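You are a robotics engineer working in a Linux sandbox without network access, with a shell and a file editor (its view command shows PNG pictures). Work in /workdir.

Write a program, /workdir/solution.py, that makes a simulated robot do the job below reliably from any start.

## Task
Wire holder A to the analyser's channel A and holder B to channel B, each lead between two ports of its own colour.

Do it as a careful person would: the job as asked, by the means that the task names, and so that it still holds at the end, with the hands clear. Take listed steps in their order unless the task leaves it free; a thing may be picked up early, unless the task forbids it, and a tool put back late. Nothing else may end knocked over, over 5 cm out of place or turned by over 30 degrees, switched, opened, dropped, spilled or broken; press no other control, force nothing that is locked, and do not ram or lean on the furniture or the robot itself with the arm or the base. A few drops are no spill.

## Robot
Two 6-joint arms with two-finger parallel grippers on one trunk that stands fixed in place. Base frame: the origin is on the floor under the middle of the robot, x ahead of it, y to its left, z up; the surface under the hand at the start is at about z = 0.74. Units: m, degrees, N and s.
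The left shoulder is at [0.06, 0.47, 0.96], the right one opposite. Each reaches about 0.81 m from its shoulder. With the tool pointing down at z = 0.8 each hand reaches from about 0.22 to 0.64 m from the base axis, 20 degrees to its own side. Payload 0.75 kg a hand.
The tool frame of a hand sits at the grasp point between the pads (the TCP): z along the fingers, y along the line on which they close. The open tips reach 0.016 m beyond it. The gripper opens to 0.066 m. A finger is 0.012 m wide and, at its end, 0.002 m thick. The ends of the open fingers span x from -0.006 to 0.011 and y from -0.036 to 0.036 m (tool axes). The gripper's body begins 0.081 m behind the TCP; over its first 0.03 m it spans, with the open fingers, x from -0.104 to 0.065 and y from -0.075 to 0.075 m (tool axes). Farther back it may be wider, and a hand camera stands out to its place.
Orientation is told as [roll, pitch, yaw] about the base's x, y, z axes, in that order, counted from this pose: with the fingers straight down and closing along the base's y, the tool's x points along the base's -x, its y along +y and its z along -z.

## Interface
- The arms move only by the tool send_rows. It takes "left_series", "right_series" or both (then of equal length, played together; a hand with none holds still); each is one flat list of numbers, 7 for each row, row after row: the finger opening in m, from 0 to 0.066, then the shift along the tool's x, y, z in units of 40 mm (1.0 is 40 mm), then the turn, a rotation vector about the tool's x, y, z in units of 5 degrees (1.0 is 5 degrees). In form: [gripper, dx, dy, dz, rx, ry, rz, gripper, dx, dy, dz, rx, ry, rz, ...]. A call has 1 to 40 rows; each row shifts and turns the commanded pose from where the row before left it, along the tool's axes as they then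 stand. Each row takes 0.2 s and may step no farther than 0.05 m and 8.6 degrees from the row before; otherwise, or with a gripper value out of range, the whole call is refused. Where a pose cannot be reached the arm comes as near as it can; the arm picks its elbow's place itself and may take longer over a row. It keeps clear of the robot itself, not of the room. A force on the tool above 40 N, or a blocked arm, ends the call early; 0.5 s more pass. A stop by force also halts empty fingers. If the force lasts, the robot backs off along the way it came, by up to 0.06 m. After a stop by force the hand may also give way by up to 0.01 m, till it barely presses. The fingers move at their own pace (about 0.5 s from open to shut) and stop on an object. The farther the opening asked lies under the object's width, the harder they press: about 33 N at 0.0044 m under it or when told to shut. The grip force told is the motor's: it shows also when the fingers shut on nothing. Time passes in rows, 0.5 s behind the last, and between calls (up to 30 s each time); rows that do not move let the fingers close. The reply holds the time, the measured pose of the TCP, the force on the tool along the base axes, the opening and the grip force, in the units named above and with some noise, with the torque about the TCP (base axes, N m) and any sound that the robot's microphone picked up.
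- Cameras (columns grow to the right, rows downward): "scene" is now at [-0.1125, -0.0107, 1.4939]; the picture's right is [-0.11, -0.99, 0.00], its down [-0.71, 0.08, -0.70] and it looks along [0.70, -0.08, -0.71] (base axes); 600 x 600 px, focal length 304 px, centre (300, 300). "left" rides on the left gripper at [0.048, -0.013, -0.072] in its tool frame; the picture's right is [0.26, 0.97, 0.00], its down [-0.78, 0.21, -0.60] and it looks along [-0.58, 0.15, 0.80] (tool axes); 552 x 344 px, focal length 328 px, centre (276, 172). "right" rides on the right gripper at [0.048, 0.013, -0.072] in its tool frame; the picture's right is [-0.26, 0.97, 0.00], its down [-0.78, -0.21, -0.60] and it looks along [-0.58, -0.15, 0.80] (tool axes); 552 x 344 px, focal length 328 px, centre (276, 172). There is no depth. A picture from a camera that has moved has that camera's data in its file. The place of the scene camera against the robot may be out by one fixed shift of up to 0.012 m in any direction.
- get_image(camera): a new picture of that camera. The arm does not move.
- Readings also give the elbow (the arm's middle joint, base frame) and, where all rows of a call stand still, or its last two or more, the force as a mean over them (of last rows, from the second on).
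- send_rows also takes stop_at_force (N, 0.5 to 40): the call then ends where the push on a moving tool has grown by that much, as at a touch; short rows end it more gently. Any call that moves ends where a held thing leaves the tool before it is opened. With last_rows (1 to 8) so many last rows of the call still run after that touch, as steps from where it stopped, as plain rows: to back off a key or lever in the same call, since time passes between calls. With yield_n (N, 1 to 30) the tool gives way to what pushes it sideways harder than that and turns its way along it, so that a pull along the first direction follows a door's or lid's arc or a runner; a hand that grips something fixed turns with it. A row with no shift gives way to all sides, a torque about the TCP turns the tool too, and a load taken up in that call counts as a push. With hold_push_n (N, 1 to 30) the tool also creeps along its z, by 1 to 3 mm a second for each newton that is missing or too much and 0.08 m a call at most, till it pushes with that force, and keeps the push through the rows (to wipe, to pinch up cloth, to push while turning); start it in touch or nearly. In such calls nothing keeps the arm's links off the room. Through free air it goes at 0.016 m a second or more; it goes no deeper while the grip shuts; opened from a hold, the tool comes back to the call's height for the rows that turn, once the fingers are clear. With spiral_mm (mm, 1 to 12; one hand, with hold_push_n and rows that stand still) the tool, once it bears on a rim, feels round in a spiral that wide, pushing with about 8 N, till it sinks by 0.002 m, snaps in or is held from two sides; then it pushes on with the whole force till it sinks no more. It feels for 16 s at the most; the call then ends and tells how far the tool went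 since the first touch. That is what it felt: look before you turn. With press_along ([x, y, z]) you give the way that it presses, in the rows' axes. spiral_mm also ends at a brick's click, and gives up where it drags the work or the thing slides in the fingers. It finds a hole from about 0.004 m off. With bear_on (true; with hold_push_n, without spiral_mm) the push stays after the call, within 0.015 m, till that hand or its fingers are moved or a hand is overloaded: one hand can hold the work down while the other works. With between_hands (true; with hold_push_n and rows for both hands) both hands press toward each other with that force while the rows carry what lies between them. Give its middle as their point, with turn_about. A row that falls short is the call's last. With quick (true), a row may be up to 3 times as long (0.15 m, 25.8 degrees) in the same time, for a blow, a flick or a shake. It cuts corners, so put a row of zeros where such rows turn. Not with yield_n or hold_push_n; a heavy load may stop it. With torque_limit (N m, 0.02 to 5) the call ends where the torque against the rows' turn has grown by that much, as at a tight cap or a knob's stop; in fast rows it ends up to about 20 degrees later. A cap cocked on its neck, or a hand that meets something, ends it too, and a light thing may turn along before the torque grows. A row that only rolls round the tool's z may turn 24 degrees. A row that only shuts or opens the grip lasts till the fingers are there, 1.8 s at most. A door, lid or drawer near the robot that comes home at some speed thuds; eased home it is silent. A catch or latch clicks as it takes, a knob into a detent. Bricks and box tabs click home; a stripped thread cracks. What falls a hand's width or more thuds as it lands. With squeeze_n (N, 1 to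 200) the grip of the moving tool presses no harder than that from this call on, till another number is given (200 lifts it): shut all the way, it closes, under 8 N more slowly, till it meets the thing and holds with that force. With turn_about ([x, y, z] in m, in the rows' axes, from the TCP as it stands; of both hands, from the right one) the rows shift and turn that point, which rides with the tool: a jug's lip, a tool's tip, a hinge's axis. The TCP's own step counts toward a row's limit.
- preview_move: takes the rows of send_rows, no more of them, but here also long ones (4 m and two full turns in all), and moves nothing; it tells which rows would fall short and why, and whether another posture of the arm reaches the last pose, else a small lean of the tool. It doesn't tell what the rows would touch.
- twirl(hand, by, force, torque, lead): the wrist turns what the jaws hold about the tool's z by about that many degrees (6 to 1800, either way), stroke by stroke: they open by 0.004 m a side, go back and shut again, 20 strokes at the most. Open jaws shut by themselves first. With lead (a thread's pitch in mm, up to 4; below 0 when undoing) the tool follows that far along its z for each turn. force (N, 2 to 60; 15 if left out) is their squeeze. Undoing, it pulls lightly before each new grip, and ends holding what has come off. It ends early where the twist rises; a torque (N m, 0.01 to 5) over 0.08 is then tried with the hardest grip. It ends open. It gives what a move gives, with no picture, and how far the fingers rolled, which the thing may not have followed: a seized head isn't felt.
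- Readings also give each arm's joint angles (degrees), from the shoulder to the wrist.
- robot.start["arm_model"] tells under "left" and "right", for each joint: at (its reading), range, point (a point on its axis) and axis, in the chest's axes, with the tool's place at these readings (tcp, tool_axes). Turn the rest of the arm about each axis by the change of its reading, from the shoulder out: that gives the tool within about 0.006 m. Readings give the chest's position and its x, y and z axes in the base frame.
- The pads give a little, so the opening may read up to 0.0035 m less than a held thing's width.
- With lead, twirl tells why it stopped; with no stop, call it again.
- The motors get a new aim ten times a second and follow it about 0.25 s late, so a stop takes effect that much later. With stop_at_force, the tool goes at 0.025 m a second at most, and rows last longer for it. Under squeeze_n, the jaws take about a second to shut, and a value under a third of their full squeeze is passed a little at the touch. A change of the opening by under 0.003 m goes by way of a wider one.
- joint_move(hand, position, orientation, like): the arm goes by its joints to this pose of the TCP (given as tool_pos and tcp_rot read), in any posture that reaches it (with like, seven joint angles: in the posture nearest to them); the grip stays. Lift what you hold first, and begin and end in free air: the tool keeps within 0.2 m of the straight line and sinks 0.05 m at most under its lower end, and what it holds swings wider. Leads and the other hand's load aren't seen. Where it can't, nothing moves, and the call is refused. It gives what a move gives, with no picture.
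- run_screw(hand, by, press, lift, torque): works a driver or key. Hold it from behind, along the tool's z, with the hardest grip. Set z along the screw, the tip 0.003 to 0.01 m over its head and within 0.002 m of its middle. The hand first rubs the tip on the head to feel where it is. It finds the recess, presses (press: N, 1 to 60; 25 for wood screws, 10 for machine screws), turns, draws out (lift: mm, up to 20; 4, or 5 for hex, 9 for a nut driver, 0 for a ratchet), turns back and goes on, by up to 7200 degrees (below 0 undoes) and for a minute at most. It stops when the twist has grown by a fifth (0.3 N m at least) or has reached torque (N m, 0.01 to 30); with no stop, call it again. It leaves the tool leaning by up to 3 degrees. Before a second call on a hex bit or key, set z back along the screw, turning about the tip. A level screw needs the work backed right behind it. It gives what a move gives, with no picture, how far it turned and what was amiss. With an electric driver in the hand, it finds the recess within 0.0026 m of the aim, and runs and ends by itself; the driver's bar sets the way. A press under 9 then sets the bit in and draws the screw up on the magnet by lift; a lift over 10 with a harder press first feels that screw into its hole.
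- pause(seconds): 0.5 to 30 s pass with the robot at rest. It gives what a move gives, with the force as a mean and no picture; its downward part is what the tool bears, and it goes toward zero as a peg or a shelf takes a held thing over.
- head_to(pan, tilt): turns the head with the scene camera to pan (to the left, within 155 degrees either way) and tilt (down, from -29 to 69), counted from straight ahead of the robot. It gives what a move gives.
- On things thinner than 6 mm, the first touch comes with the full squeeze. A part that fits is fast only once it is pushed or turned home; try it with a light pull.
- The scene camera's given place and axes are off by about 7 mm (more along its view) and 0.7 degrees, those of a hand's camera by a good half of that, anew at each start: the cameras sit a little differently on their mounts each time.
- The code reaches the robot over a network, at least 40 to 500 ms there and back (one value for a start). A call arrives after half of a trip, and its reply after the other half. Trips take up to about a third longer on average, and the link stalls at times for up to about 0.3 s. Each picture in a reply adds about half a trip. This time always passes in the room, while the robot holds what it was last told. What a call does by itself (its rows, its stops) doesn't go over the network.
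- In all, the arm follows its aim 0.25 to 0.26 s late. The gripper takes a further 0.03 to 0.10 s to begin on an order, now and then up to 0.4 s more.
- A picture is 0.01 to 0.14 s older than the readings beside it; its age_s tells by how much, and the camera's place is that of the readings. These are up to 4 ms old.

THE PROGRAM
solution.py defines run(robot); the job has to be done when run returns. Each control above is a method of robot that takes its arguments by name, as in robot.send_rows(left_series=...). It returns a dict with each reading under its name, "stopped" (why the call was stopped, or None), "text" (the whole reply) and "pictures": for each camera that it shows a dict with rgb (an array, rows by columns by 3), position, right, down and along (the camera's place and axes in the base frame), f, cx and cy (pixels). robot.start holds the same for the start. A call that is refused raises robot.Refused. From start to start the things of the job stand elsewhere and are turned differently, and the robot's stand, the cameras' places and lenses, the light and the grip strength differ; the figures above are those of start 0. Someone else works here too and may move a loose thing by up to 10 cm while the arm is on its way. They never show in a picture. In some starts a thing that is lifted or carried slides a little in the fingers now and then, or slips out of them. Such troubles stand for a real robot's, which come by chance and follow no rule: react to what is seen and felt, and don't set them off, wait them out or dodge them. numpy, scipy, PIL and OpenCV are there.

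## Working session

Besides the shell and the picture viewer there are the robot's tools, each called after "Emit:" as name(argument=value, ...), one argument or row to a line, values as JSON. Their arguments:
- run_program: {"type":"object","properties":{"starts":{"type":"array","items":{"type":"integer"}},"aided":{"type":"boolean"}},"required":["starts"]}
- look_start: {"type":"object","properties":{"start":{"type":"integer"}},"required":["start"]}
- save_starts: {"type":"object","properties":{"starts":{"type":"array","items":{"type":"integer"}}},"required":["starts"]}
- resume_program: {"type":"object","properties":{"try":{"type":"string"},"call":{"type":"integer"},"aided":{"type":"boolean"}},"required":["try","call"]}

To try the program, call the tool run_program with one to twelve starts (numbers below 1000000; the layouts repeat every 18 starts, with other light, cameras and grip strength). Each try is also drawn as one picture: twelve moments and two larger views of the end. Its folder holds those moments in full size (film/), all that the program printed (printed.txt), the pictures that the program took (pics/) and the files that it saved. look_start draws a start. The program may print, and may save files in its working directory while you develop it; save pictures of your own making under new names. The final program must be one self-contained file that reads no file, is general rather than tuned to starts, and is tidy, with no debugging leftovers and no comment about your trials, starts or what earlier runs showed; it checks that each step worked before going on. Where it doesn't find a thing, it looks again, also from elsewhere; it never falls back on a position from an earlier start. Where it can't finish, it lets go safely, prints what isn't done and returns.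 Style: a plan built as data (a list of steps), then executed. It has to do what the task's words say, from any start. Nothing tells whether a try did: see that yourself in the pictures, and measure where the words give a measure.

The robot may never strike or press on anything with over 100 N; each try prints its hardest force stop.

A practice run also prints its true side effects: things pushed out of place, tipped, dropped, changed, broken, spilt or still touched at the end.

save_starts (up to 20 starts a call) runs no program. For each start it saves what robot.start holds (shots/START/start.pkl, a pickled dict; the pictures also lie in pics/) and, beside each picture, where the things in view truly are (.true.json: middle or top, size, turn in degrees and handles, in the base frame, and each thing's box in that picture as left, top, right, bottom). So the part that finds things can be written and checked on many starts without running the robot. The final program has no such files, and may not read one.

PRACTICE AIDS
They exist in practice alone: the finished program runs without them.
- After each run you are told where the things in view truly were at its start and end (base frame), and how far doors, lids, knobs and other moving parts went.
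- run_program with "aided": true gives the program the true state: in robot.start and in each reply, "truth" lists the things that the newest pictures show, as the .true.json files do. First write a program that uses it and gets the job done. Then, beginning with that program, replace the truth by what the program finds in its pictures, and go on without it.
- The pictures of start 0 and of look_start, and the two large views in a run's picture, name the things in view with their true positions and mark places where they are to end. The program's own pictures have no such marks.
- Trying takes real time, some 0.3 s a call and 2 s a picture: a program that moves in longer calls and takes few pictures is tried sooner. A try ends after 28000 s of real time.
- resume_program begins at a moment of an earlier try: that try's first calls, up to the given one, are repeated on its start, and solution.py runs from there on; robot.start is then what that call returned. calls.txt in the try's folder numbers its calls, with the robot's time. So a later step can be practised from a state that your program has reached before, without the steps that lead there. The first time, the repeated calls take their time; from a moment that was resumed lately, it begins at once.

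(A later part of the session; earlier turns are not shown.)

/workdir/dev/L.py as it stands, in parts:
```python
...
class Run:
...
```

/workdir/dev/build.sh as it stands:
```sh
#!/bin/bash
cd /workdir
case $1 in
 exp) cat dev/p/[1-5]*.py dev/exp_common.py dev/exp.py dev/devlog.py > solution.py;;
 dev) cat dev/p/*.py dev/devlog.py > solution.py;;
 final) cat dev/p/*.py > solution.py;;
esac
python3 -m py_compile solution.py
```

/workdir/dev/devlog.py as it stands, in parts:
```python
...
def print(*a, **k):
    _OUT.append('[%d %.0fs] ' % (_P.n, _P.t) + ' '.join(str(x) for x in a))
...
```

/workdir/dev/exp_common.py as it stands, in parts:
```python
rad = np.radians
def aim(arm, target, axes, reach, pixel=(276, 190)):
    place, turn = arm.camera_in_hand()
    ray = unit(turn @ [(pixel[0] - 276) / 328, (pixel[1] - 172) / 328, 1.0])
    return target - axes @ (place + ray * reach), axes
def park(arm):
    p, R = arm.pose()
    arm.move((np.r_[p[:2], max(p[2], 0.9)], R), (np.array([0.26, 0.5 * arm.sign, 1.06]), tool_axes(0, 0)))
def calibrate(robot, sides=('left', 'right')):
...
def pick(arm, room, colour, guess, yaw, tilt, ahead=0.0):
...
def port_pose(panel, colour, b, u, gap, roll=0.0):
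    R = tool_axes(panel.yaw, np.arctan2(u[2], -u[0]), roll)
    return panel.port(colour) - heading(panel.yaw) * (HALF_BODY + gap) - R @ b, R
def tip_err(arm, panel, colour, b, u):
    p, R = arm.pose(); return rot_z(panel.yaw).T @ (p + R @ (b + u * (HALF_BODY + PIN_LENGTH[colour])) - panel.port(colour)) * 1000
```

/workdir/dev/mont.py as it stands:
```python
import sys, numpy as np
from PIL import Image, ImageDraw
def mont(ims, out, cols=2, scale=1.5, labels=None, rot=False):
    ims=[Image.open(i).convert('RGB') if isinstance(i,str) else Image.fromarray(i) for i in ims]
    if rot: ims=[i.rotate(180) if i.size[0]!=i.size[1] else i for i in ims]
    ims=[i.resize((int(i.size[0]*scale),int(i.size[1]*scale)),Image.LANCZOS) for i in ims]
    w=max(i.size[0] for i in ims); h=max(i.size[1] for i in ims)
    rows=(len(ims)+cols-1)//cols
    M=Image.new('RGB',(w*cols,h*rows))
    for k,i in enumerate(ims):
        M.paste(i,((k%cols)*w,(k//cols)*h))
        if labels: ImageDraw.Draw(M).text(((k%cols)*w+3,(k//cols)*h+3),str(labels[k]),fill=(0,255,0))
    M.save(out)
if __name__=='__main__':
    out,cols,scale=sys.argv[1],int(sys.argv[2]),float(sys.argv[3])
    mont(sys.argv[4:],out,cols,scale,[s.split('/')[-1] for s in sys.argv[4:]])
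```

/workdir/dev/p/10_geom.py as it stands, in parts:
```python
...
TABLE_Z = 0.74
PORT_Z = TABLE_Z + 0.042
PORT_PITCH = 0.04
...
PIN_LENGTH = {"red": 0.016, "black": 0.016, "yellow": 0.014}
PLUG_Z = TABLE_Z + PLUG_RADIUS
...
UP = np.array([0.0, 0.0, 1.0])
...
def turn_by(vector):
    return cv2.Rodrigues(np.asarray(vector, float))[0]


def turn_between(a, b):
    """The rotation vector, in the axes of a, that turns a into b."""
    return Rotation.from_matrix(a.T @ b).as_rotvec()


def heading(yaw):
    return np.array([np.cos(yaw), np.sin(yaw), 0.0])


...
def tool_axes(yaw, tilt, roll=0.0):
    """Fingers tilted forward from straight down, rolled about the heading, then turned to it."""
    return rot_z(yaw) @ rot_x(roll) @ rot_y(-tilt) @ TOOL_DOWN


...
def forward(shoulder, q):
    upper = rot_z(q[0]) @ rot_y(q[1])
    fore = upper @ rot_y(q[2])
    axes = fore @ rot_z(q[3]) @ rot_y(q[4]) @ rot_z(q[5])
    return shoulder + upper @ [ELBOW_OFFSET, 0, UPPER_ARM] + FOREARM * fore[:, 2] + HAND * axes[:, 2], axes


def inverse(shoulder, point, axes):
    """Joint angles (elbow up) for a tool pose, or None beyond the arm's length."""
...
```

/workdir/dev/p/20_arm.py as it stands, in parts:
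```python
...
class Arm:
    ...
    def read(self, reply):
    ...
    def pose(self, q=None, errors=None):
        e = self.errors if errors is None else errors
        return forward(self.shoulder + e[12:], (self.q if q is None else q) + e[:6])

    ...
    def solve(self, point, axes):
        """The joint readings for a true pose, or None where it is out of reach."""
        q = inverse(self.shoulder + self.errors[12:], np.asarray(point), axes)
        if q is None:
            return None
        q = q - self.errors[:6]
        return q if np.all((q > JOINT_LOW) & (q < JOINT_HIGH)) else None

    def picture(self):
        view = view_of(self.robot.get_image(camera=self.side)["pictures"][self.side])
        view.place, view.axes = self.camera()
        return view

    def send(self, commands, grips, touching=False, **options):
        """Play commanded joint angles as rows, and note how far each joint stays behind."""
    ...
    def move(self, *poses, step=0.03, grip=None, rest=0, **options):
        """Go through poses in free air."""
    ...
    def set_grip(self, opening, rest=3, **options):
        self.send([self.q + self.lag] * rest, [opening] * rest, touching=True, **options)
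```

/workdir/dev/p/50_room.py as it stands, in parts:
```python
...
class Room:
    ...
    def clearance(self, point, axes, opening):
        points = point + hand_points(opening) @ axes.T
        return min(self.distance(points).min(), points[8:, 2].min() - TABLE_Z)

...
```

View /tmp/a.png

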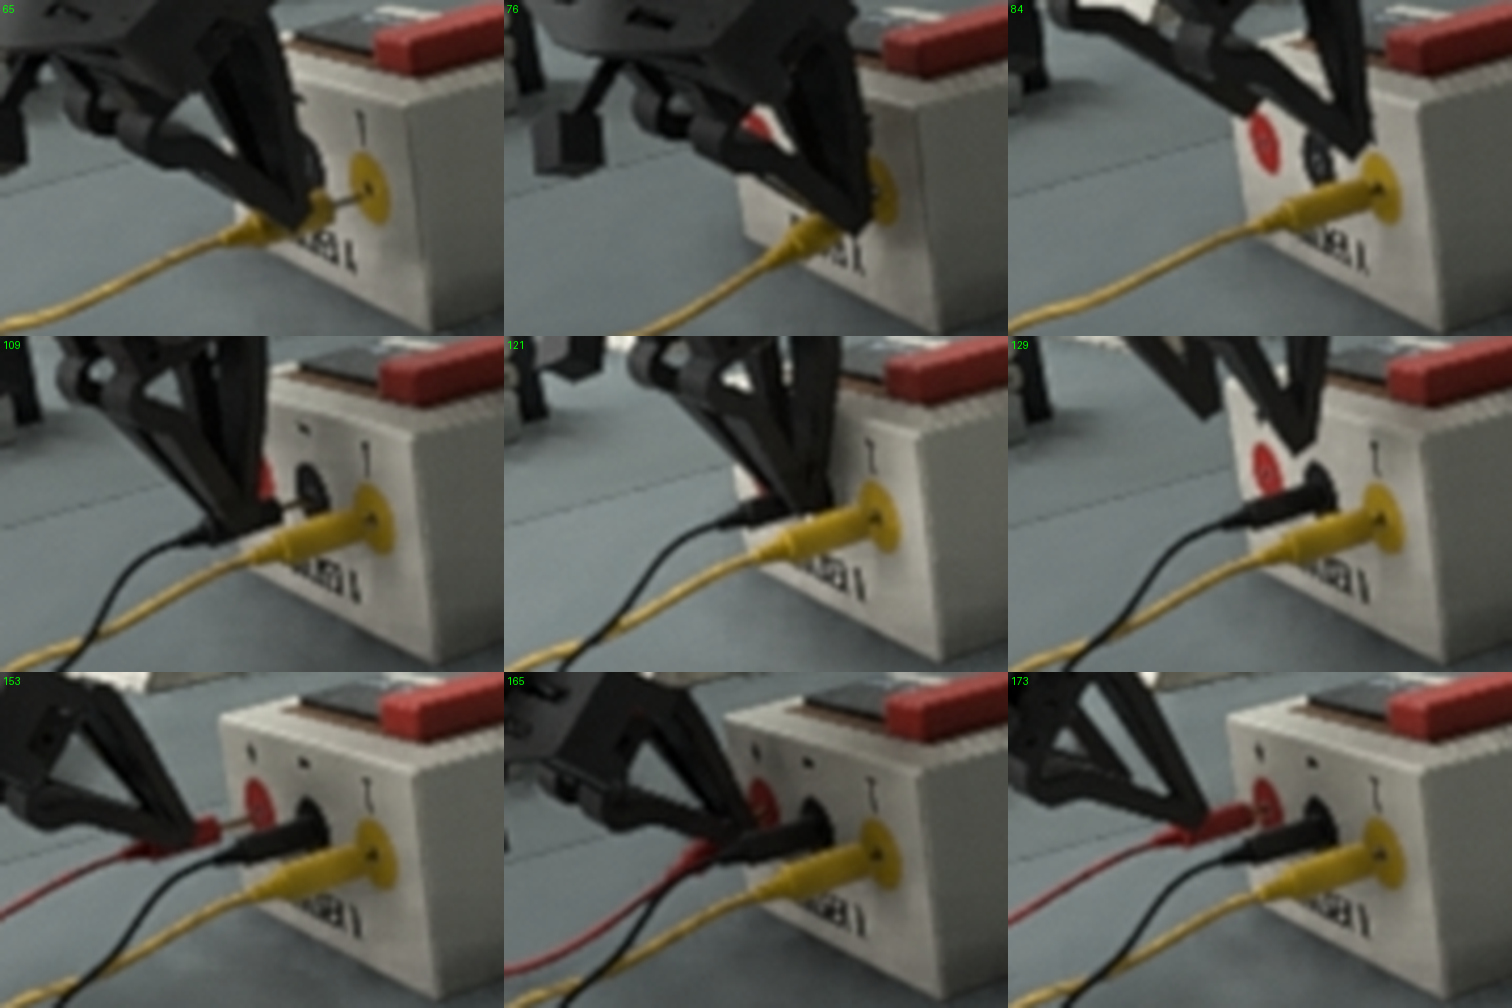

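```bash
cd /workdir; cat >> dev/L.py <<'EOF'
def jac(arm,q):
    p0,R0=forward(arm.shoulder,q); J=np.zeros((6,6))
    for i in range(6):
        d=np.zeros(6); d[i]=1e-5; p,R=forward(arm.shoulder,q+d); J[:3,i]=(p-p0)/1e-5; J[3:,i]=R0@turn_between(R0,R)/1e-5
    return J
def play(p,R,series):
    for row in np.reshape(series,(-1,7)):
        p=p+R@row[1:4]*0.04; R=R@turn_by(np.radians(row[4:]*5))
    return p,R
EOF
python3 - <<'EOF'
import sys; sys.path.insert(0,'dev')
from L import *
r=Run('006_start0'); a=r.arms['left']
allx=[];ally=[]
for lo,hi in ((53,74),(98,117),(142,161)):
    a.read(r.log[lo][2]); p,R=forward(a.shoulder,a.q); X=[];Y=[]
    for n in range(lo+1,hi+1):
        nm,kw,d=r.log[n]
        if nm!='send_rows' or 'left_series' not in kw: continue
        p,R=play(p,R,kw['left_series']); a.read(d); c=inverse(a.shoulder,p,R)
        X.append(c-a.q); Y.append(jac(a,a.q).T@np.r_[d['left_ft_force'],d['left_torque']])
    X=np.array(X);Y=np.array(Y)
    print([np.round(np.polyfit(X[:,j],Y[:,j],1),2) for j in range(6)], [np.round(np.corrcoef(X[:,j],Y[:,j])[0,1],3) for j in range(6)])
    print(np.round(Y[-9:],2))
print(set(l[:60] for _,_,d in r.log[1:] for l in d.get('text','').split('\n') if not l.startswith(('left','right','time','chest','head','stops'))))
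print(r.log[70][2].keys())
EOF
```

```text
[array([-110.3 ,   -0.01]), array([-45.37,  -0.  ]), array([-357.24,    2.09]), array([-65.12,   0.1 ]), array([-179.79,    2.02]), array([-4.66, -0.07])] [np.float64(-0.928), np.float64(-0.676), np.float64(-0.965), np.float64(-0.926), np.float64(-0.823), np.float64(-0.436)]
[[ 0.59  0.04  2.06 -0.26  1.28  0.01]
 [ 0.39 -0.58  2.64 -0.4   1.39 -0.02]
 [ 0.51 -0.8   3.04 -0.53  1.97 -0.07]
 [-0.45 -0.45  4.83 -0.91  2.51 -0.01]
 [-1.54 -0.01  7.4  -1.58  3.19 -0.05]
 [-2.72 -0.08  8.96 -2.33  3.98 -0.29]
 [-2.81  0.81  9.84 -2.23  4.05 -0.06]
 [-2.86  1.04 10.56 -2.28  4.33  0.01]
 [-2.97  1.31 10.5  -2.31  4.25 -0.  ]]
[array([-124.17,   -0.46]), array([-56.6 ,   0.44]), array([-334.4 ,    2.71]), array([-63.28,   0.16]), array([-158.6,    1.5]), array([-4.18, -0.07])] [np.float64(-0.971), np.float64(-0.384), np.float64(-0.971), np.float64(-0.965), np.float64(-0.785), np.float64(-0.403)]
[[-0.21 -2.47 -0.7   0.06  0.33 -0.06]
 [-1.07 -0.56  3.67 -0.54  2.13 -0.03]
 [-1.21  0.55  5.41 -0.87  2.92 -0.09]
 [-1.76  0.99  5.44 -1.05  3.11 -0.09]
 [-2.11  1.53  6.6  -1.08  3.73 -0.02]
 [-3.8   2.56  8.35 -1.79  4.11 -0.08]
 [-4.01  2.73 10.87 -2.24  5.69 -0.17]
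 [-4.43  3.81 10.48 -2.37  5.47 -0.17]
 [-4.96  3.23 11.5  -2.33  5.93 -0.05]]
[array([-123.19,   -0.12]), array([-71.05,  -0.16]), array([-307.78,    3.03]), array([-46.37,   0.17]), array([-89.01,   0.92]), array([-0.59, -0.03])] [np.float64(-0.915), np.float64(-0.727), np.float64(-0.967), np.float64(-0.799), np.float64(-0.764), np.float64(-0.099)]
[[-0.85  1.18 -1.07  0.24 -0.85 -0.05]
 [ 0.41 -0.54  1.4  -0.41  0.55 -0.06]
 [ 0.44 -1.44  1.6  -0.47  0.88 -0.09]
 [ 0.61 -1.67  2.32 -0.64  0.83 -0.1 ]
 [-0.6  -0.59  4.06 -0.89  0.44 -0.03]
 [-0.76  0.35  6.14 -1.31  0.3   0.  ]
 [-2.42  0.89  8.3  -1.78 -0.31 -0.08]
 [-3.53  2.98 11.04 -2.36 -1.41 -0.11]
 [-3.46  2.93 12.03 -2.45 -1.09 -0.02]]
{'stopped in row 1 (left hand): the force on the tool passed i', 'heard: snap', 'taken'}
dict_keys(['stopped', 'text', 'time', 'left_tool_pos', 'left_tcp_rot', 'left_ft_force', 'left_torque', 'left_gripper_width', 'left_gripper_force', 'left_joint angles', 'left_elbow', 'right_tool_pos', 'right_tcp_rot', 'right_ft_force', 'right_torque', 'right_gripper_width', 'right_gripper_force', 'right_joint angles', 'right_elbow', "left joints allow a turn about the tool's z of", 'chest position', 'chest axes', 'head pan, tilt', 'truth', 'pictures'])
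```

```bash
cd /workdir; python3 - <<'EOF'
import sys; sys.path.insert(0,'dev')
from L import *
r=Run('006_start0'); a=r.arms['left']
for n,(nm,kw,d) in enumerate(r.log):
    if 'heard' in d.get('text',''): print(n,[l for l in d['text'].split('\n') if 'heard' in l])
np.set_printoptions(precision=2)
for lo,hi in ((53,74),(98,117)):
    a.read(r.log[lo][2]); p,R=forward(a.shoulder,a.q); X=[];Y=[]
    for n in range(lo+1,hi+1):
        nm,kw,d=r.log[n]
        if nm!='send_rows' or 'left_series' not in kw: continue
        p,R=play(p,R,kw['left_series']); a.read(d); c=inverse(a.shoulder,p,R)
        print(n,np.degrees(c-a.q),-jac(a,a.q).T@np.r_[d['left_ft_force'],d['left_torque']],d['left_ft_force'],d['left_torque'])
EOF
```

```text
117 ['heard: snap']
56 [-0.    0.2  -0.1  -0.    0.05 -0.56] [ 0.14  0.48 -1.32  0.23 -0.83 -0.01] [-4.8, 3.0, 2.9] [0.16, -0.02, 0.1]
57 [-0.08  0.22 -0.12  0.18  0.77 -1.08] [-0.74 -0.27 -2.05  0.22 -0.93 -0.06] [-4.3, 5.4, 1.5] [-0.12, -0.01, -0.16]
58 [-0.4   0.18  0.04  0.77  0.57 -1.35] [-0.83  0.63 -1.43  0.22 -0.86  0.04] [-4.0, 5.2, 3.1] [-0.21, 0.05, -0.09]
59 [-0.34  0.15  0.71  0.45  0.18 -0.95] [ 0.05  1.4   1.1  -0.28 -0.01 -0.05] [0.9, -1.0, 2.6] [0.2, 0.0, 0.08]
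60 [ 0.02  0.08 -0.02  0.25  0.2  -0.62] [-0.32  0.04 -2.21  0.3  -1.17 -0.05] [-6.0, 5.2, 2.7] [0.07, 0.0, -0.01]
61 [-0.06 -1.67 -0.18  0.28  0.73 -0.71] [ 0.49 -1.48 -0.91  0.28  0.1   0.01] [-0.9, -0.5, -2.8] [-0.02, 0.02, 0.0]
62 [-0.39 -1.76  0.07  0.7   0.54 -1.49] [-0.78 -1.72 -1.35  0.15 -0.22 -0.03] [0.0, 2.2, -3.1] [-0.17, -0.02, -0.15]
63 [-0.36 -1.84  0.76  0.28  0.1  -0.78] [ 0.49 -0.57  1.45 -0.15  0.81  0.03] [4.5, -4.8, -2.9] [0.15, 0.06, 0.14]
66 [-0.06  0.06 -0.18 -0.21  0.34 -0.13] [-0.59 -0.04 -2.06  0.26 -1.28 -0.01] [-5.2, 4.9, 2.4] [0.2, -0.01, 0.12]
67 [-0.04  0.32 -0.07  0.41  0.38 -0.65] [-0.39  0.58 -2.64  0.4  -1.39  0.02] [-8.4, 7.2, 4.2] [-0.16, -0.09, -0.09]
68 [ 0.23  0.31 -0.17  0.62 -0.08 -0.57] [-0.51  0.8  -3.04  0.53 -1.97  0.07] [-9.8, 7.8, 5.7] [0.16, 0.03, 0.2]
69 [ 0.49  0.19 -0.26  0.62 -0.22 -0.32] [ 0.45  0.45 -4.83  0.91 -2.51  0.01] [-15.8, 10.0, 6.9] [0.17, 0.04, 0.13]
70 [ 0.8   0.13 -0.59  1.31 -0.33 -0.26] [ 1.54  0.01 -7.4   1.58 -3.19  0.05] [-24.3, 13.9, 8.5] [-0.13, 0.03, -0.02]
71 [ 1.31  0.09 -1.14  2.23 -0.5  -0.09] [ 2.72  0.08 -8.96  2.33 -3.98  0.29] [-30.8, 14.9, 11.0] [0.05, 0.31, 0.39]
72 [ 1.41 -0.01 -1.23  1.9  -0.52  0.01] [ 2.81 -0.81 -9.84  2.23 -4.05  0.06] [-32.0, 16.2, 9.6] [-0.02, 0.14, 0.07]
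73 [ 1.38 -0.12 -1.18  1.92 -0.48 -0.34] [  2.86  -1.04 -10.56   2.28  -4.33  -0.01] [-33.9, 17.6, 9.9] [-0.06, 0.14, -0.05]
74 [ 1.38 -0.08 -1.32  1.95 -0.4  -0.42] [  2.97  -1.31 -10.5    2.31  -4.25   0.  ] [-33.5, 16.9, 9.2] [-0.06, 0.18, -0.03]
100 [ 0.03 -0.01 -0.1   0.13  0.52 -0.51] [ 0.07 -0.66 -2.84  0.21 -1.39 -0.03] [-7.4, 4.9, 1.2] [-0.1, -0.18, -0.07]
101 [-0.06 -0.08  0.    0.4   0.47 -0.61] [ 0.44  0.56 -0.43  0.19 -0.5   0.05] [-2.6, 0.4, 2.3] [0.13, 0.15, 0.1]
102 [-0.28 -1.93  0.54  0.46  0.08 -0.55] [-0.11 -0.84  0.3  -0.08  0.48 -0.03] [2.3, -1.1, -2.8] [-0.08, -0.1, -0.06]
103 [-0.36 -1.98  0.61  0.51  0.07 -0.69] [ 0.48 -0.85  1.16  0.02  0.91  0.01] [4.2, -4.0, -3.5] [0.07, 0.04, 0.03]
104 [ 0.04  0.06 -0.16  0.42  0.37 -0.58] [ 0.38 -0.53 -3.12  0.32 -1.58 -0.04] [-8.9, 5.1, 1.8] [-0.12, -0.15, -0.08]
105 [ 0.04  0.19  0.04  0.52 -0.08 -0.71] [ 0.3  -0.06 -2.52  0.35 -1.56  0.03] [-7.6, 4.1, 2.9] [0.05, 0.12, 0.05]
106 [ 0.1   0.23  0.73  0.3  -0.3  -0.34] [ 0.96  2.59  0.85  0.15 -0.19  0.04] [-2.9, -0.6, 6.1] [0.11, 0.1, 0.08]
107 [ 0.01  0.25  0.88  0.1  -0.22 -0.01] [ 0.21  2.47  0.7  -0.06 -0.33  0.06] [-2.3, 0.7, 5.9] [0.18, 0.01, 0.12]
110 [ 0.14  0.32 -0.25  0.56  0.11 -0.13] [ 1.07  0.56 -3.67  0.54 -2.13  0.03] [-13.4, 6.2, 5.3] [-0.14, -0.25, -0.02]
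111 [ 0.52  0.12 -0.51  0.94 -0.19 -0.08] [ 1.21 -0.55 -5.41  0.87 -2.92  0.09] [-16.9, 8.0, 4.6] [-0.19, -0.12, 0.03]
112 [ 0.84 -0.2  -0.48  0.92 -0.71  0.21] [ 1.76 -0.99 -5.44  1.05 -3.11  0.09] [-16.5, 6.1, 4.2] [0.13, 0.28, 0.14]
113 [ 0.96 -0.26 -0.77  0.66 -0.72  0.45] [ 2.11 -1.53 -6.6   1.08 -3.73  0.02] [-19.4, 7.2, 4.2] [0.25, 0.26, 0.1]
114 [ 1.24 -0.23 -1.1   1.7  -0.22  0.07] [ 3.8  -2.56 -8.35  1.79 -4.11  0.08] [-25.5, 7.3, 2.9] [-0.17, 0.01, 0.03]
115 [ 1.68 -0.33 -1.4   2.4  -1.07 -0.16] [  4.01  -2.73 -10.87   2.24  -5.69   0.17] [-33.2, 11.5, 5.6] [-0.25, 0.16, 0.1]
116 [ 1.91 -0.72 -1.06  2.29 -1.66 -0.21] [  4.43  -3.81 -10.48   2.37  -5.47   0.17] [-30.4, 8.3, 3.1] [0.08, 0.58, 0.22]
117 [ 1.82 -0.56 -1.21  2.09 -1.21 -0.22] [  4.96  -3.23 -11.5    2.33  -5.93   0.05] [-35.8, 10.8, 5.0] [-0.12, 0.08, 0.02]
```

```bash
cd /workdir/dev; sed -i 's/PORT_Z = TABLE_Z + 0.042/PORT_Z = TABLE_Z + 0.045/' p/10_geom.py
cat > exp.py <<'EOF'
STIFFNESS = np.array([135, 260, 400, 70, 200, 30.])
def jac(arm,q):
    p0,R0=arm.pose(q); J=np.zeros((6,6))
    for i in range(6):
        d=np.zeros(6); d[i]=1e-5; p,R=arm.pose(q+d); J[:3,i]=(p-p0)/1e-5; J[3:,i]=R0@turn_between(R0,R)/1e-5
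    return J
def push(L, panel, colour, b, u, roll=0):
    pin = PIN_LENGTH[colour]; axis = heading(panel.yaw)
    for gap in (0.02, 0.013, 0.007):
        L.move(port_pose(panel, colour, b, u, pin + gap, roll), step=0.006); print('tip', tip_err(L, panel, colour, b, u), L.force, np.degrees(L.lag))
    L.picture()
    for gap in (0.003, 0.0):
        L.move(port_pose(panel, colour, b, u, pin + gap, roll), step=0.006); print('tip', tip_err(L, panel, colour, b, u), L.force, np.degrees(L.lag))
    lag = L.lag.copy(); f = 0; trim = np.zeros(3)
    for k in range(22):
        e = tip_err(L, panel, colour, b, u) / 1000
        trim[1:] -= 0.8 * e[1:]
        p, A = port_pose(panel, colour, b, u, pin - e[0] - 0.002, roll)
        q = L.solve(p + trim, A); J = jac(L, q)
        w = np.r_[f * axis, np.cross(A @ b, f * axis)]
        ok = L.send([q + lag + J.T @ w / STIFFNESS] * 2, [0.0] * 2, touching=True)
        e2 = tip_err(L, panel, colour, b, u)
        print('push', f, e2, trim[1:] * 1000, L.force, np.degrees(turn_between(A, L.pose()[1])), L.width, 'snap' in L.reply['text'])
        if not ok or 'snap' in L.reply['text'] or e2[0] > 22: break
        if e2[0] / 1000 - e[0] < 0.001: f += 3
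    L.picture()
    L.send([L.q], [0.0]); print('relax', tip_err(L, panel, colour, b, u), L.force); L.set_grip(0.022); L.picture()
    p, A = L.pose(); L.move((p - A[:, 2] * 0.04, A), step=0.01, rest=2); L.set_grip(0.066); L.picture()
    L.move((p + UP * 0.08 - heading(0) * 0.06, A))
def run(robot):
    (L, R), panels, room, cal = calibrate(robot)
    for colour, guess, yaw, tilt, ahead in [('yellow', [0.403, 0.328, 0.746], 95, 20, 0.0), ('black', [0.354, 0.226, 0.746], 90, 12, -0.003), ('red', [0.364, 0.393, 0.746], 80, 28, -0.003)]:
        b, u = pick(L, room, colour, guess, rad(yaw), rad(tilt), ahead)
        L.move(port_pose(panels[0], colour, b, u, 0.05), step=0.02, rest=2); L.picture()
        push(L, panels[0], colour, b, u)
    park(L)
    for colour, guess, yaw, tilt, ahead in [('yellow', [0.43, -0.003, 0.746], -90, 20, -0.003), ('black', [0.309, -0.055, 0.746], -100, 20, -0.003)]:
        b, u = pick(R, room, colour, guess, rad(yaw), rad(tilt), ahead)
        R.move(port_pose(panels[1], colour, b, u, 0.05), step=0.02, rest=2); R.picture()
        push(R, panels[1], colour, b, u)
    park(R)
EOF
./build.sh exp
```

```text
(no output)
```

Emit:
run_program(
  starts=[0],
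  aided=true,
)

```text
start 0: the program ran to its end; ended at 235 s after 166 calls; force stops 0; side effects: none; picture: runs/007_start0/film.png
truly, at the start (base frame, m): red lead middle [0.338, 0.228, 0.743]; red plug middle [0.364, 0.393, 0.746], turned 29.0 degrees; red plug middle [0.323, 0.061, 0.746], turned 166.0 degrees; black lead middle [0.331, 0.06, 0.743]; black plug middle [0.354, 0.226, 0.746], turned 154.0 degrees; black plug middle [0.297, -0.103, 0.746], turned 166.0 degrees; yellow lead middle [0.416, 0.162, 0.743]; yellow plug middle [0.403, 0.328, 0.746], turned 169.0 degrees; yellow plug middle [0.43, -0.003, 0.746], turned 146.0 degrees; red lead middle [0.44, -0.247, 0.743]; red plug middle [0.414, -0.082, 0.746], turned 131.0 degrees; red plug middle [0.467, -0.412, 0.746], turned 32.0 degrees; black lead middle [0.468, -0.38, 0.743]; black plug middle [0.437, -0.213, 0.746], turned 21.0 degrees; black plug middle [0.536, -0.532, 0.746], turned -166.0 degrees; yellow lead middle [0.328, -0.339, 0.743]
truly, at the end (base frame, m): red lead middle [0.374, 0.2, 0.755]; red plug middle [0.499, 0.23, 0.785], turned -92.0 degrees; red plug middle [0.321, 0.062, 0.746], turned 172.0 degrees; black lead middle [0.382, 0.092, 0.76]; black plug middle [0.498, 0.19, 0.785], turned -90.0 degrees; black plug middle [0.307, -0.057, 0.746], turned 160.0 degrees; yellow lead middle [0.416, 0.132, 0.755]; yellow plug middle [0.498, 0.15, 0.785], turned 90.0 degrees; yellow plug middle [0.428, -0.002, 0.746], turned -179.0 degrees; red lead middle [0.44, -0.247, 0.743]; red plug middle [0.414, -0.082, 0.746], turned 131.0 degrees; black plug middle [0.437, -0.213, 0.746], turned 21.0 degrees; yellow lead middle [0.328, -0.339, 0.743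]; yellow plug middle [0.333, -0.173, 0.746], turned 163.0 degrees; yellow plug middle [0.322, -0.505, 0.746], turned 140.0 degrees; sealed battery carton middle [0.44, 0.582, 0.8], turned 0.0 degrees
back (most recent call last):
  File "solution.py", line 758, in run
    _run(_P)
    ~~~~^^^^
  File "solution.py", line 719, in run
    b, u = pick(R, room, colour, guess, rad(yaw), rad(tilt), ahead)
           ~~~~^^^^^^^^^^^^^^^^^^^^^^^^^^^^^^^^^^^^^^^^^^^^^^^^^^^^
  File "solution.py", line 665, in pick
    arm.move((p + UP * 0.018, R), grip=0.026); arm.settle(p + UP * 0.018, R, 0.001)
    ~~~~~~~~^^^^^^^^^^^^^^^^^^^^^^^^^^^^^^^^^
  File "solution.py", line 276, in move
    raise Setback(f"the {self.side} arm cannot reach its goal")
<run_path>.Setback: the right arm cannot reach its goal

~~~~~~^^^^^^^^^^^^^^^^^^^^^^^^^^^^^^^^^
  File "solution.py", line 276, in move
    raise Setback(f"the {self.side} arm cannot reach its goal")
<run_path>.Setback: the right arm cannot reach its goal
```

```bash
cd /workdir; sed -n '20,200p' runs/007_start0/out.txt | grep -v ' down ' | python3 -c "
import sys,re
for l in sys.stdin: print(re.sub(r' +',' ',re.sub(r'(\d+\.\d)\d+',r'\1',l.rstrip()) if 'Plug' not in l and 'hold' not in l else l.rstrip())[:130])"
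```

```text
[43 79s] 0.11074920720609784 [array([-0.0144, -0.0004, 0.003 , 0.0254, -0.0358, -0.0685, -0.0017, 0.0006, -0.0005, -0.0012, -0.009
[45 84s] Plug(colour='yellow', middle=array([0.405, 0.325, 0.746]), yaw=np.float64(1.6144295580947547), score=np.float64(1.0))
[50 91s] shut 0.0 32.6 [-0.6 0.1 -0.6] [-0.0 0.0 -0.0]
[51 91s] hold [ 0.0061 -0.0006 0.0101] [-0.9402 -0.0004 0.3405]
[52 93s] lifted 0.0
[56 100s] tip [-21.7 -0.4 -0.0] [-6. 6.5 2.2] [ 0.2 0.6 -0.5 -0.5 0.0 -0.0]
[57 102s] tip [-13.1 0.7 -0.4] [-6.7 5.9 1.6] [ 0.2 0.5 -0.3 -0.5 -0.1 0.1]
[58 103s] tip [-8.1 0.9 -0.1] [-6.7 5. 2.4] [ 0.1 0.6 -0.6 -0.1 0.1 0.3]
[60 104s] tip [-3.1 0.8 -0.3] [-6.1 5.9 1.4] [ 0.1 0.7 -0.7 -0.0 0.3 0.3]
[61 105s] tip [ 0.2 -0.6 0.6] [-6.5 5.4 0.7] [ 0.2 0.6 -0.5 -0.4 0.1 0.3]
[62 106s] push 0 [ 1.5 0.7 -0.4] [ 0.4 -0.5] [-7. 5.9 2.4] [-0.1 0.0 0.2] 0.0 False
[63 107s] push 0 [ 3.5 0.3 -0.4] [-0.1 -0.1] [-7. 5.9 0.9] [-0.0 0.0 0.2] 0.0 False
[64 108s] push 0 [ 4.7 0.1 -0.4 ] [-0.3 0.1] [-9.1 5. 2.2] [-0.1 0.1 0.2] 0.0 False
[65 110s] push 0 [ 6.0 -0.0 -0.4] [-0.4 0.5] [-10.9 7.5 2.5] [-0.1 0.1 0.2] 0.0 False
[66 111s] push 0 [ 6.4 -0.0 -0.3] [-0.4 0.8] [-10.8 8.2 2.9] [-0.2 0.2 0.2] 0.0 False
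[67 112s] push 3 [ 6.9 -0.0 -0.4] [-0.4 1.1] [-11.9 5.1 2.1] [ 0.0 0.6 -0.0] 0.0 False
[68 113s] push 6 [ 9.0 0.0 -0.5] [-0.4 1.4] [-11.3 3.1 -0.3] [0.1 0.4 0.1] 0.0 False
[69 114s] push 6 [10.2 -0.0 -0.4] [-0.4 1.9] [-13.2 5.3 0.5] [0.0 0.6 0.0] 0.0 False
[70 115s] push 6 [11.1 -0.0 -0.3] [-0.3 2.2] [-9.9 1.5 2.9] [0.0 0.6 0.0 ] 0.0 False
[71 116s] push 9 [11.7 -0.0 -0.2 ] [-0.3 2.5] [-14.1 1.5 0.6] [ 0.0 0.6 -0.2] 0.0 False
[72 117s] push 12 [13.8 -0.2 -0.3] [-0.2 2.7] [-15.8 3.7 -1.9] [0.0 0.4 0.1 ] 0.0 False
[73 118s] push 12 [15.8 -0.0 -0.4] [-0.1 2.9] [-16.5 2.6 -2.7] [0.2 0.4 0.2 ] 0.0 True
[75 120s] relax [15.8 0.2 -0.3] [-3.1 2.4 3.3]
[83 132s] Plug(colour='black', middle=array([0.357, 0.22 , 0.746]), yaw=np.float64(1.3962634015954638), score=np.float64(0.7660085
[91 141s] shut 0.0 33.3 [ 0.3 0.4 -0.5] [-0.0 0.2 0.1]
[92 141s] hold [0.0043 0.0002 0.0106] [-0.9791 0.0029 0.2034]
[93 144s] lifted 0.0
[97 150s] tip [-21.4 0.6 0.4] [-6.5 4.9 0.7] [ 0.1 1.0 -0.7 0.1 0.3 0.0]
[98 151s] tip [-12.5 -0.5 -0.2] [-7.8 4.8 1.6] [ 0.1 0.8 -0.3 0.3 0.0 -0.4 ]
[99 152s] tip [-8.2 0.0 -0.9] [-7.7 5.4 1.5] [ 0.1 0.7 -0.2 0.1 -0.0 0.0]
[101 154s] tip [-4.2 0.2 -1.3] [-5.1 2.8 2.9] [ 0.1 0.5 -0.2 0.3 -0.0 0.0]
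[102 154s] tip [-0.4 -0.1 0.5] [-7.9 5.2 1.5] [ 0.1 0.6 -0.2 0.3 -0.0 -0.0]
[103 156s] push 0 [ 0.2 0.9 -0.3] [ 0.0 -0.4] [-8.3 2.6 1.3] [-0.2 0.1 0.3] 0.0 False
[104 157s] push 3 [1.7 0.0 0.5] [-0.7 -0.1] [-8.5 3.2 1.4] [-0.0 -0.0 0.2] 0.0 False
[105 158s] push 3 [ 3.5 -0.3 0.2] [-0.7 -0.5] [-10. 3.8 1.3] [-0.0 -0.1 0.1 ] 0.0 False
[106 159s] push 3 [ 5.5 -0.1 0.1] [-0.4 -0.7] [-10.5 4.2 1.7] [ 0.0 -0.2 -0.0] 0.0 False
[107 160s] push 3 [ 8.0 -0.2 0.0] [-0.3 -0.9] [-10.6 4.3 1.5] [ 0.0 -0.3 0.0] 0.0 False
[108 161s] push 3 [ 9.2 -0.0 -0.0] [-0.1 -0.9] [-12.3 5.4 2.7] [ 0.0 -0.1 0.1] 0.0 False
[109 162s] push 3 [ 9.7 0.0 -0.1] [-0.1 -0.9] [-14.1 4.7 3.3] [-0.0 -0.0 0.1] 0.0 False
[110 163s] push 6 [10.4 -0.0 -0.1] [-0.1 -0.8] [-16.9 5.2 3.1] [-0.0 0.1 0.0] 0.0 False
[111 164s] push 9 [11.4 -0.3 -0.0] [-0.1 -0.7] [-19.9 4.5 2.9] [0.0 0.2 0.2] 0.0 False
[112 166s] push 12 [13.8 -0.0 -0.0] [ 0.1 -0.6] [-16.2 1.7 -0.2] [0.2 0.0 0.4] 0.0 True
[114 167s] relax [13.9 0.1 0.0 ] [-3.1 2.7 -0.1]
[122 178s] Plug(colour='red', middle=array([0.366, 0.388, 0.746]), yaw=np.float64(1.439896632895322), score=np.float64(1.0))
[128 186s] shut 0.0 33.0 [ 0.5 -0.4 -0.3] [0.2 0.0 0.2]
[129 186s] hold [0.0022 0.0007 0.0124] [-0.8831 0.0063 0.4691]
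[130 188s] lifted 0.0
[134 195s] tip [-20.7 0.7 0.5 ] [-5.9 4.5 1.5] [ 0.2 1.0 -0.5 -0.5 0.2 0.4 ]
[135 196s] tip [-13.4 -0.2 -0.1] [-5.4 3.4 2. ] [ 0.2 1.0 -0.4 0.5 0.0 -0.4 ]
[136 197s] tip [-6.7 0.7 -0.8] [-6.2 4. 1.5] [ 0.1 0.9 -0.5 -0.1 0.2 0.1]
[138 198s] tip [-2.4 -0.4 0.1] [-5.9 4.6 1.6] [ 0.2 0.8 -0.3 -0.2 -0.0 0.0]
[139 199s] tip [-0.5 -0.3 0.1] [-5.4 4.8 2.4] [ 0.2 0.8 -0.2 0.3 -0.4 -0.4 ]
[140 200s] push 0 [ 0.7 1.3 -1.1 ] [ 0.2 -0.1] [-6.4 3.6 3.5] [-0.1 0.1 -0.1] 0.0 False
[141 202s] push 0 [ 2.4 -0.1 -0.7] [-0.8 0.7] [-7.8 5. 1.9] [-0.0 0.0 -0.3] 0.0 False
[142 203s] push 0 [ 3.1 -0.2 -1.3] [-0.6 1.3] [-7.9 5. 1.4] [-0.1 0.2 -0.3] 0.0 False
[143 204s] push 3 [ 4.4 -0.0 -1.0] [-0.4 2.4] [-9.9 4.4 -0.3] [-0.0 0.3 -0.1] 0.0 False
[144 205s] push 3 [ 4.9 -0.1 -1.1] [-0.4 3.3] [-9.9 3.7 -0.6] [0.0 0.5 0.0] 0.0 False
[145 206s] push 6 [ 5.4 0.1 -0.8] [-0.3 4.2] [-10.1 3.2 -2.8] [-0.0 0.3 -0.1] 0.0 False
[146 207s] push 9 [ 6.4 0.0 -0.9] [-0.4 4.9] [-8.9 -0.6 -3.7] [0.1 0.5 0.1] 0.0 False
[147 208s] push 9 [ 6.8 0.0 -0.8] [-0.4 5.6] [-10. 0.4 -4.1] [0.1 0.5 0.0] 0.0 False
[148 209s] push 12 [8.3 0.1 0.3] [-0.4 6.3] [-14. 0.9 -5.1] [0.0 0.3 0.0] 0.0 False
[149 210s] push 12 [9.2 0.1 0.2] [-0.5 6.0] [-14.2 1.4 -6.1] [0.0 0.3 0.1] 0.0 False
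[150 212s] push 15 [10.0 0.1 0.3] [-0.6 5.8] [-17.1 -0.1 -5. ] [0.1 0.5 0.2] 0.0 False
[151 213s] push 18 [11.1 0.1 0.4] [-0.7 5.5] [-20.1 0. -5.5] [0.0 0.5 0.0] 0.0 False
[152 214s] push 18 [11.8 -0.0 0.1] [-0.9 5.2] [-23.1 1.8 -4.2] [-0.0 0.5 -0.0] 0.0 False
[153 215s] push 21 [13.3 -0.0 0.2] [-0.9 5.1] [-20.3 -0.5 -5.5] [0.2 0.3 0.1] 0.0 False
[154 216s] push 21 [14.2 0.0 0.1] [-0.8 4.8] [-20.4 -2.7 -4.4] [0.3 0.2 0.1] 0.0 False
[155 217s] push 24 [15.9 -0.2 -0.1 ] [-0.9 4.7] [-28.3 0. -3.9] [0.2 0.2 0.2] 0.0 True
[157 218s] relax [15.7 0.0 -0.0] [-1.8 1.4 2. ]
[166 234s] Plug(colour='yellow', middle=array([ 0.428, -0.004, 0.746]), yaw=np.float64(-1.5707963267948966), score=np.float64(1.0)
Traceback (most recent call last):
 File "solution.py", line 758, in run
 _run(_P)
 ~~~~^^^^
 File "solution.py", line 719, in run
 b, u = pick(R, room, colour, guess, rad(yaw), rad(tilt), ahead)
 ~~~~^^^^^^^^^^^^^^^^^^^^^^^^^^^^^^^^^^^^^^^^^^^^^^^^^^^^
 File "solution.py", line 665, in pick
 arm.move((p + UP * 0.0, R), grip=0.0); arm.settle(p + UP * 0.0, R, 0.0)
 ~~~~~~~~^^^^^^^^^^^^^^^^^^^^^^^^^^^^^^^^^
 File "solution.py", line 276, in move
 raise Setback(f"the {self.side} arm cannot reach its goal")
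<run_path>.Setback: the right arm cannot reach its goal
```

```bash
cd /workdir/dev; cat > exp.py <<'EOF'
def vantage(arm, room, target, reach):
    options = itertools.product((0, -15, -30, -45), (-28, -18, -8, 2), (0, -10, -20, -30, 10, 20, 30))
    for yaw, tilt, roll in sorted(options, key=lambda o: np.hypot(o[1] + 32, o[2]) + 0.4 * abs(o[0])):
        pose = aim(arm, target, tool_axes(rad(yaw) * arm.sign, rad(tilt), rad(roll) * arm.sign), reach, (276, 172))
        if arm.solve(*pose) is not None and room.clearance(*pose, 0.066) > 0.04:
            print(arm.side, yaw, tilt, roll)
            return pose
def run(robot):
    (L, R), panels, room, cal = calibrate(robot)
    ys = np.linspace(panels[0].middle[1] + 0.21, panels[3].middle[1] - 0.17, 6)
    x = np.mean([p.middle[0] for p in panels]) - 0.11
    for arm, part in ((L, [y for y in ys if y > -0.03][::-1]), (R, [y for y in ys if y <= -0.03])):
        for y in part:
            arm.move(vantage(arm, room, np.array([x, y, PLUG_Z]), 0.40), rest=2, step=0.045); arm.picture()
        park(arm)
    robot.get_image(camera='scene')
    print('done')
EOF
./build.sh exp
```

```text
(no output)
```

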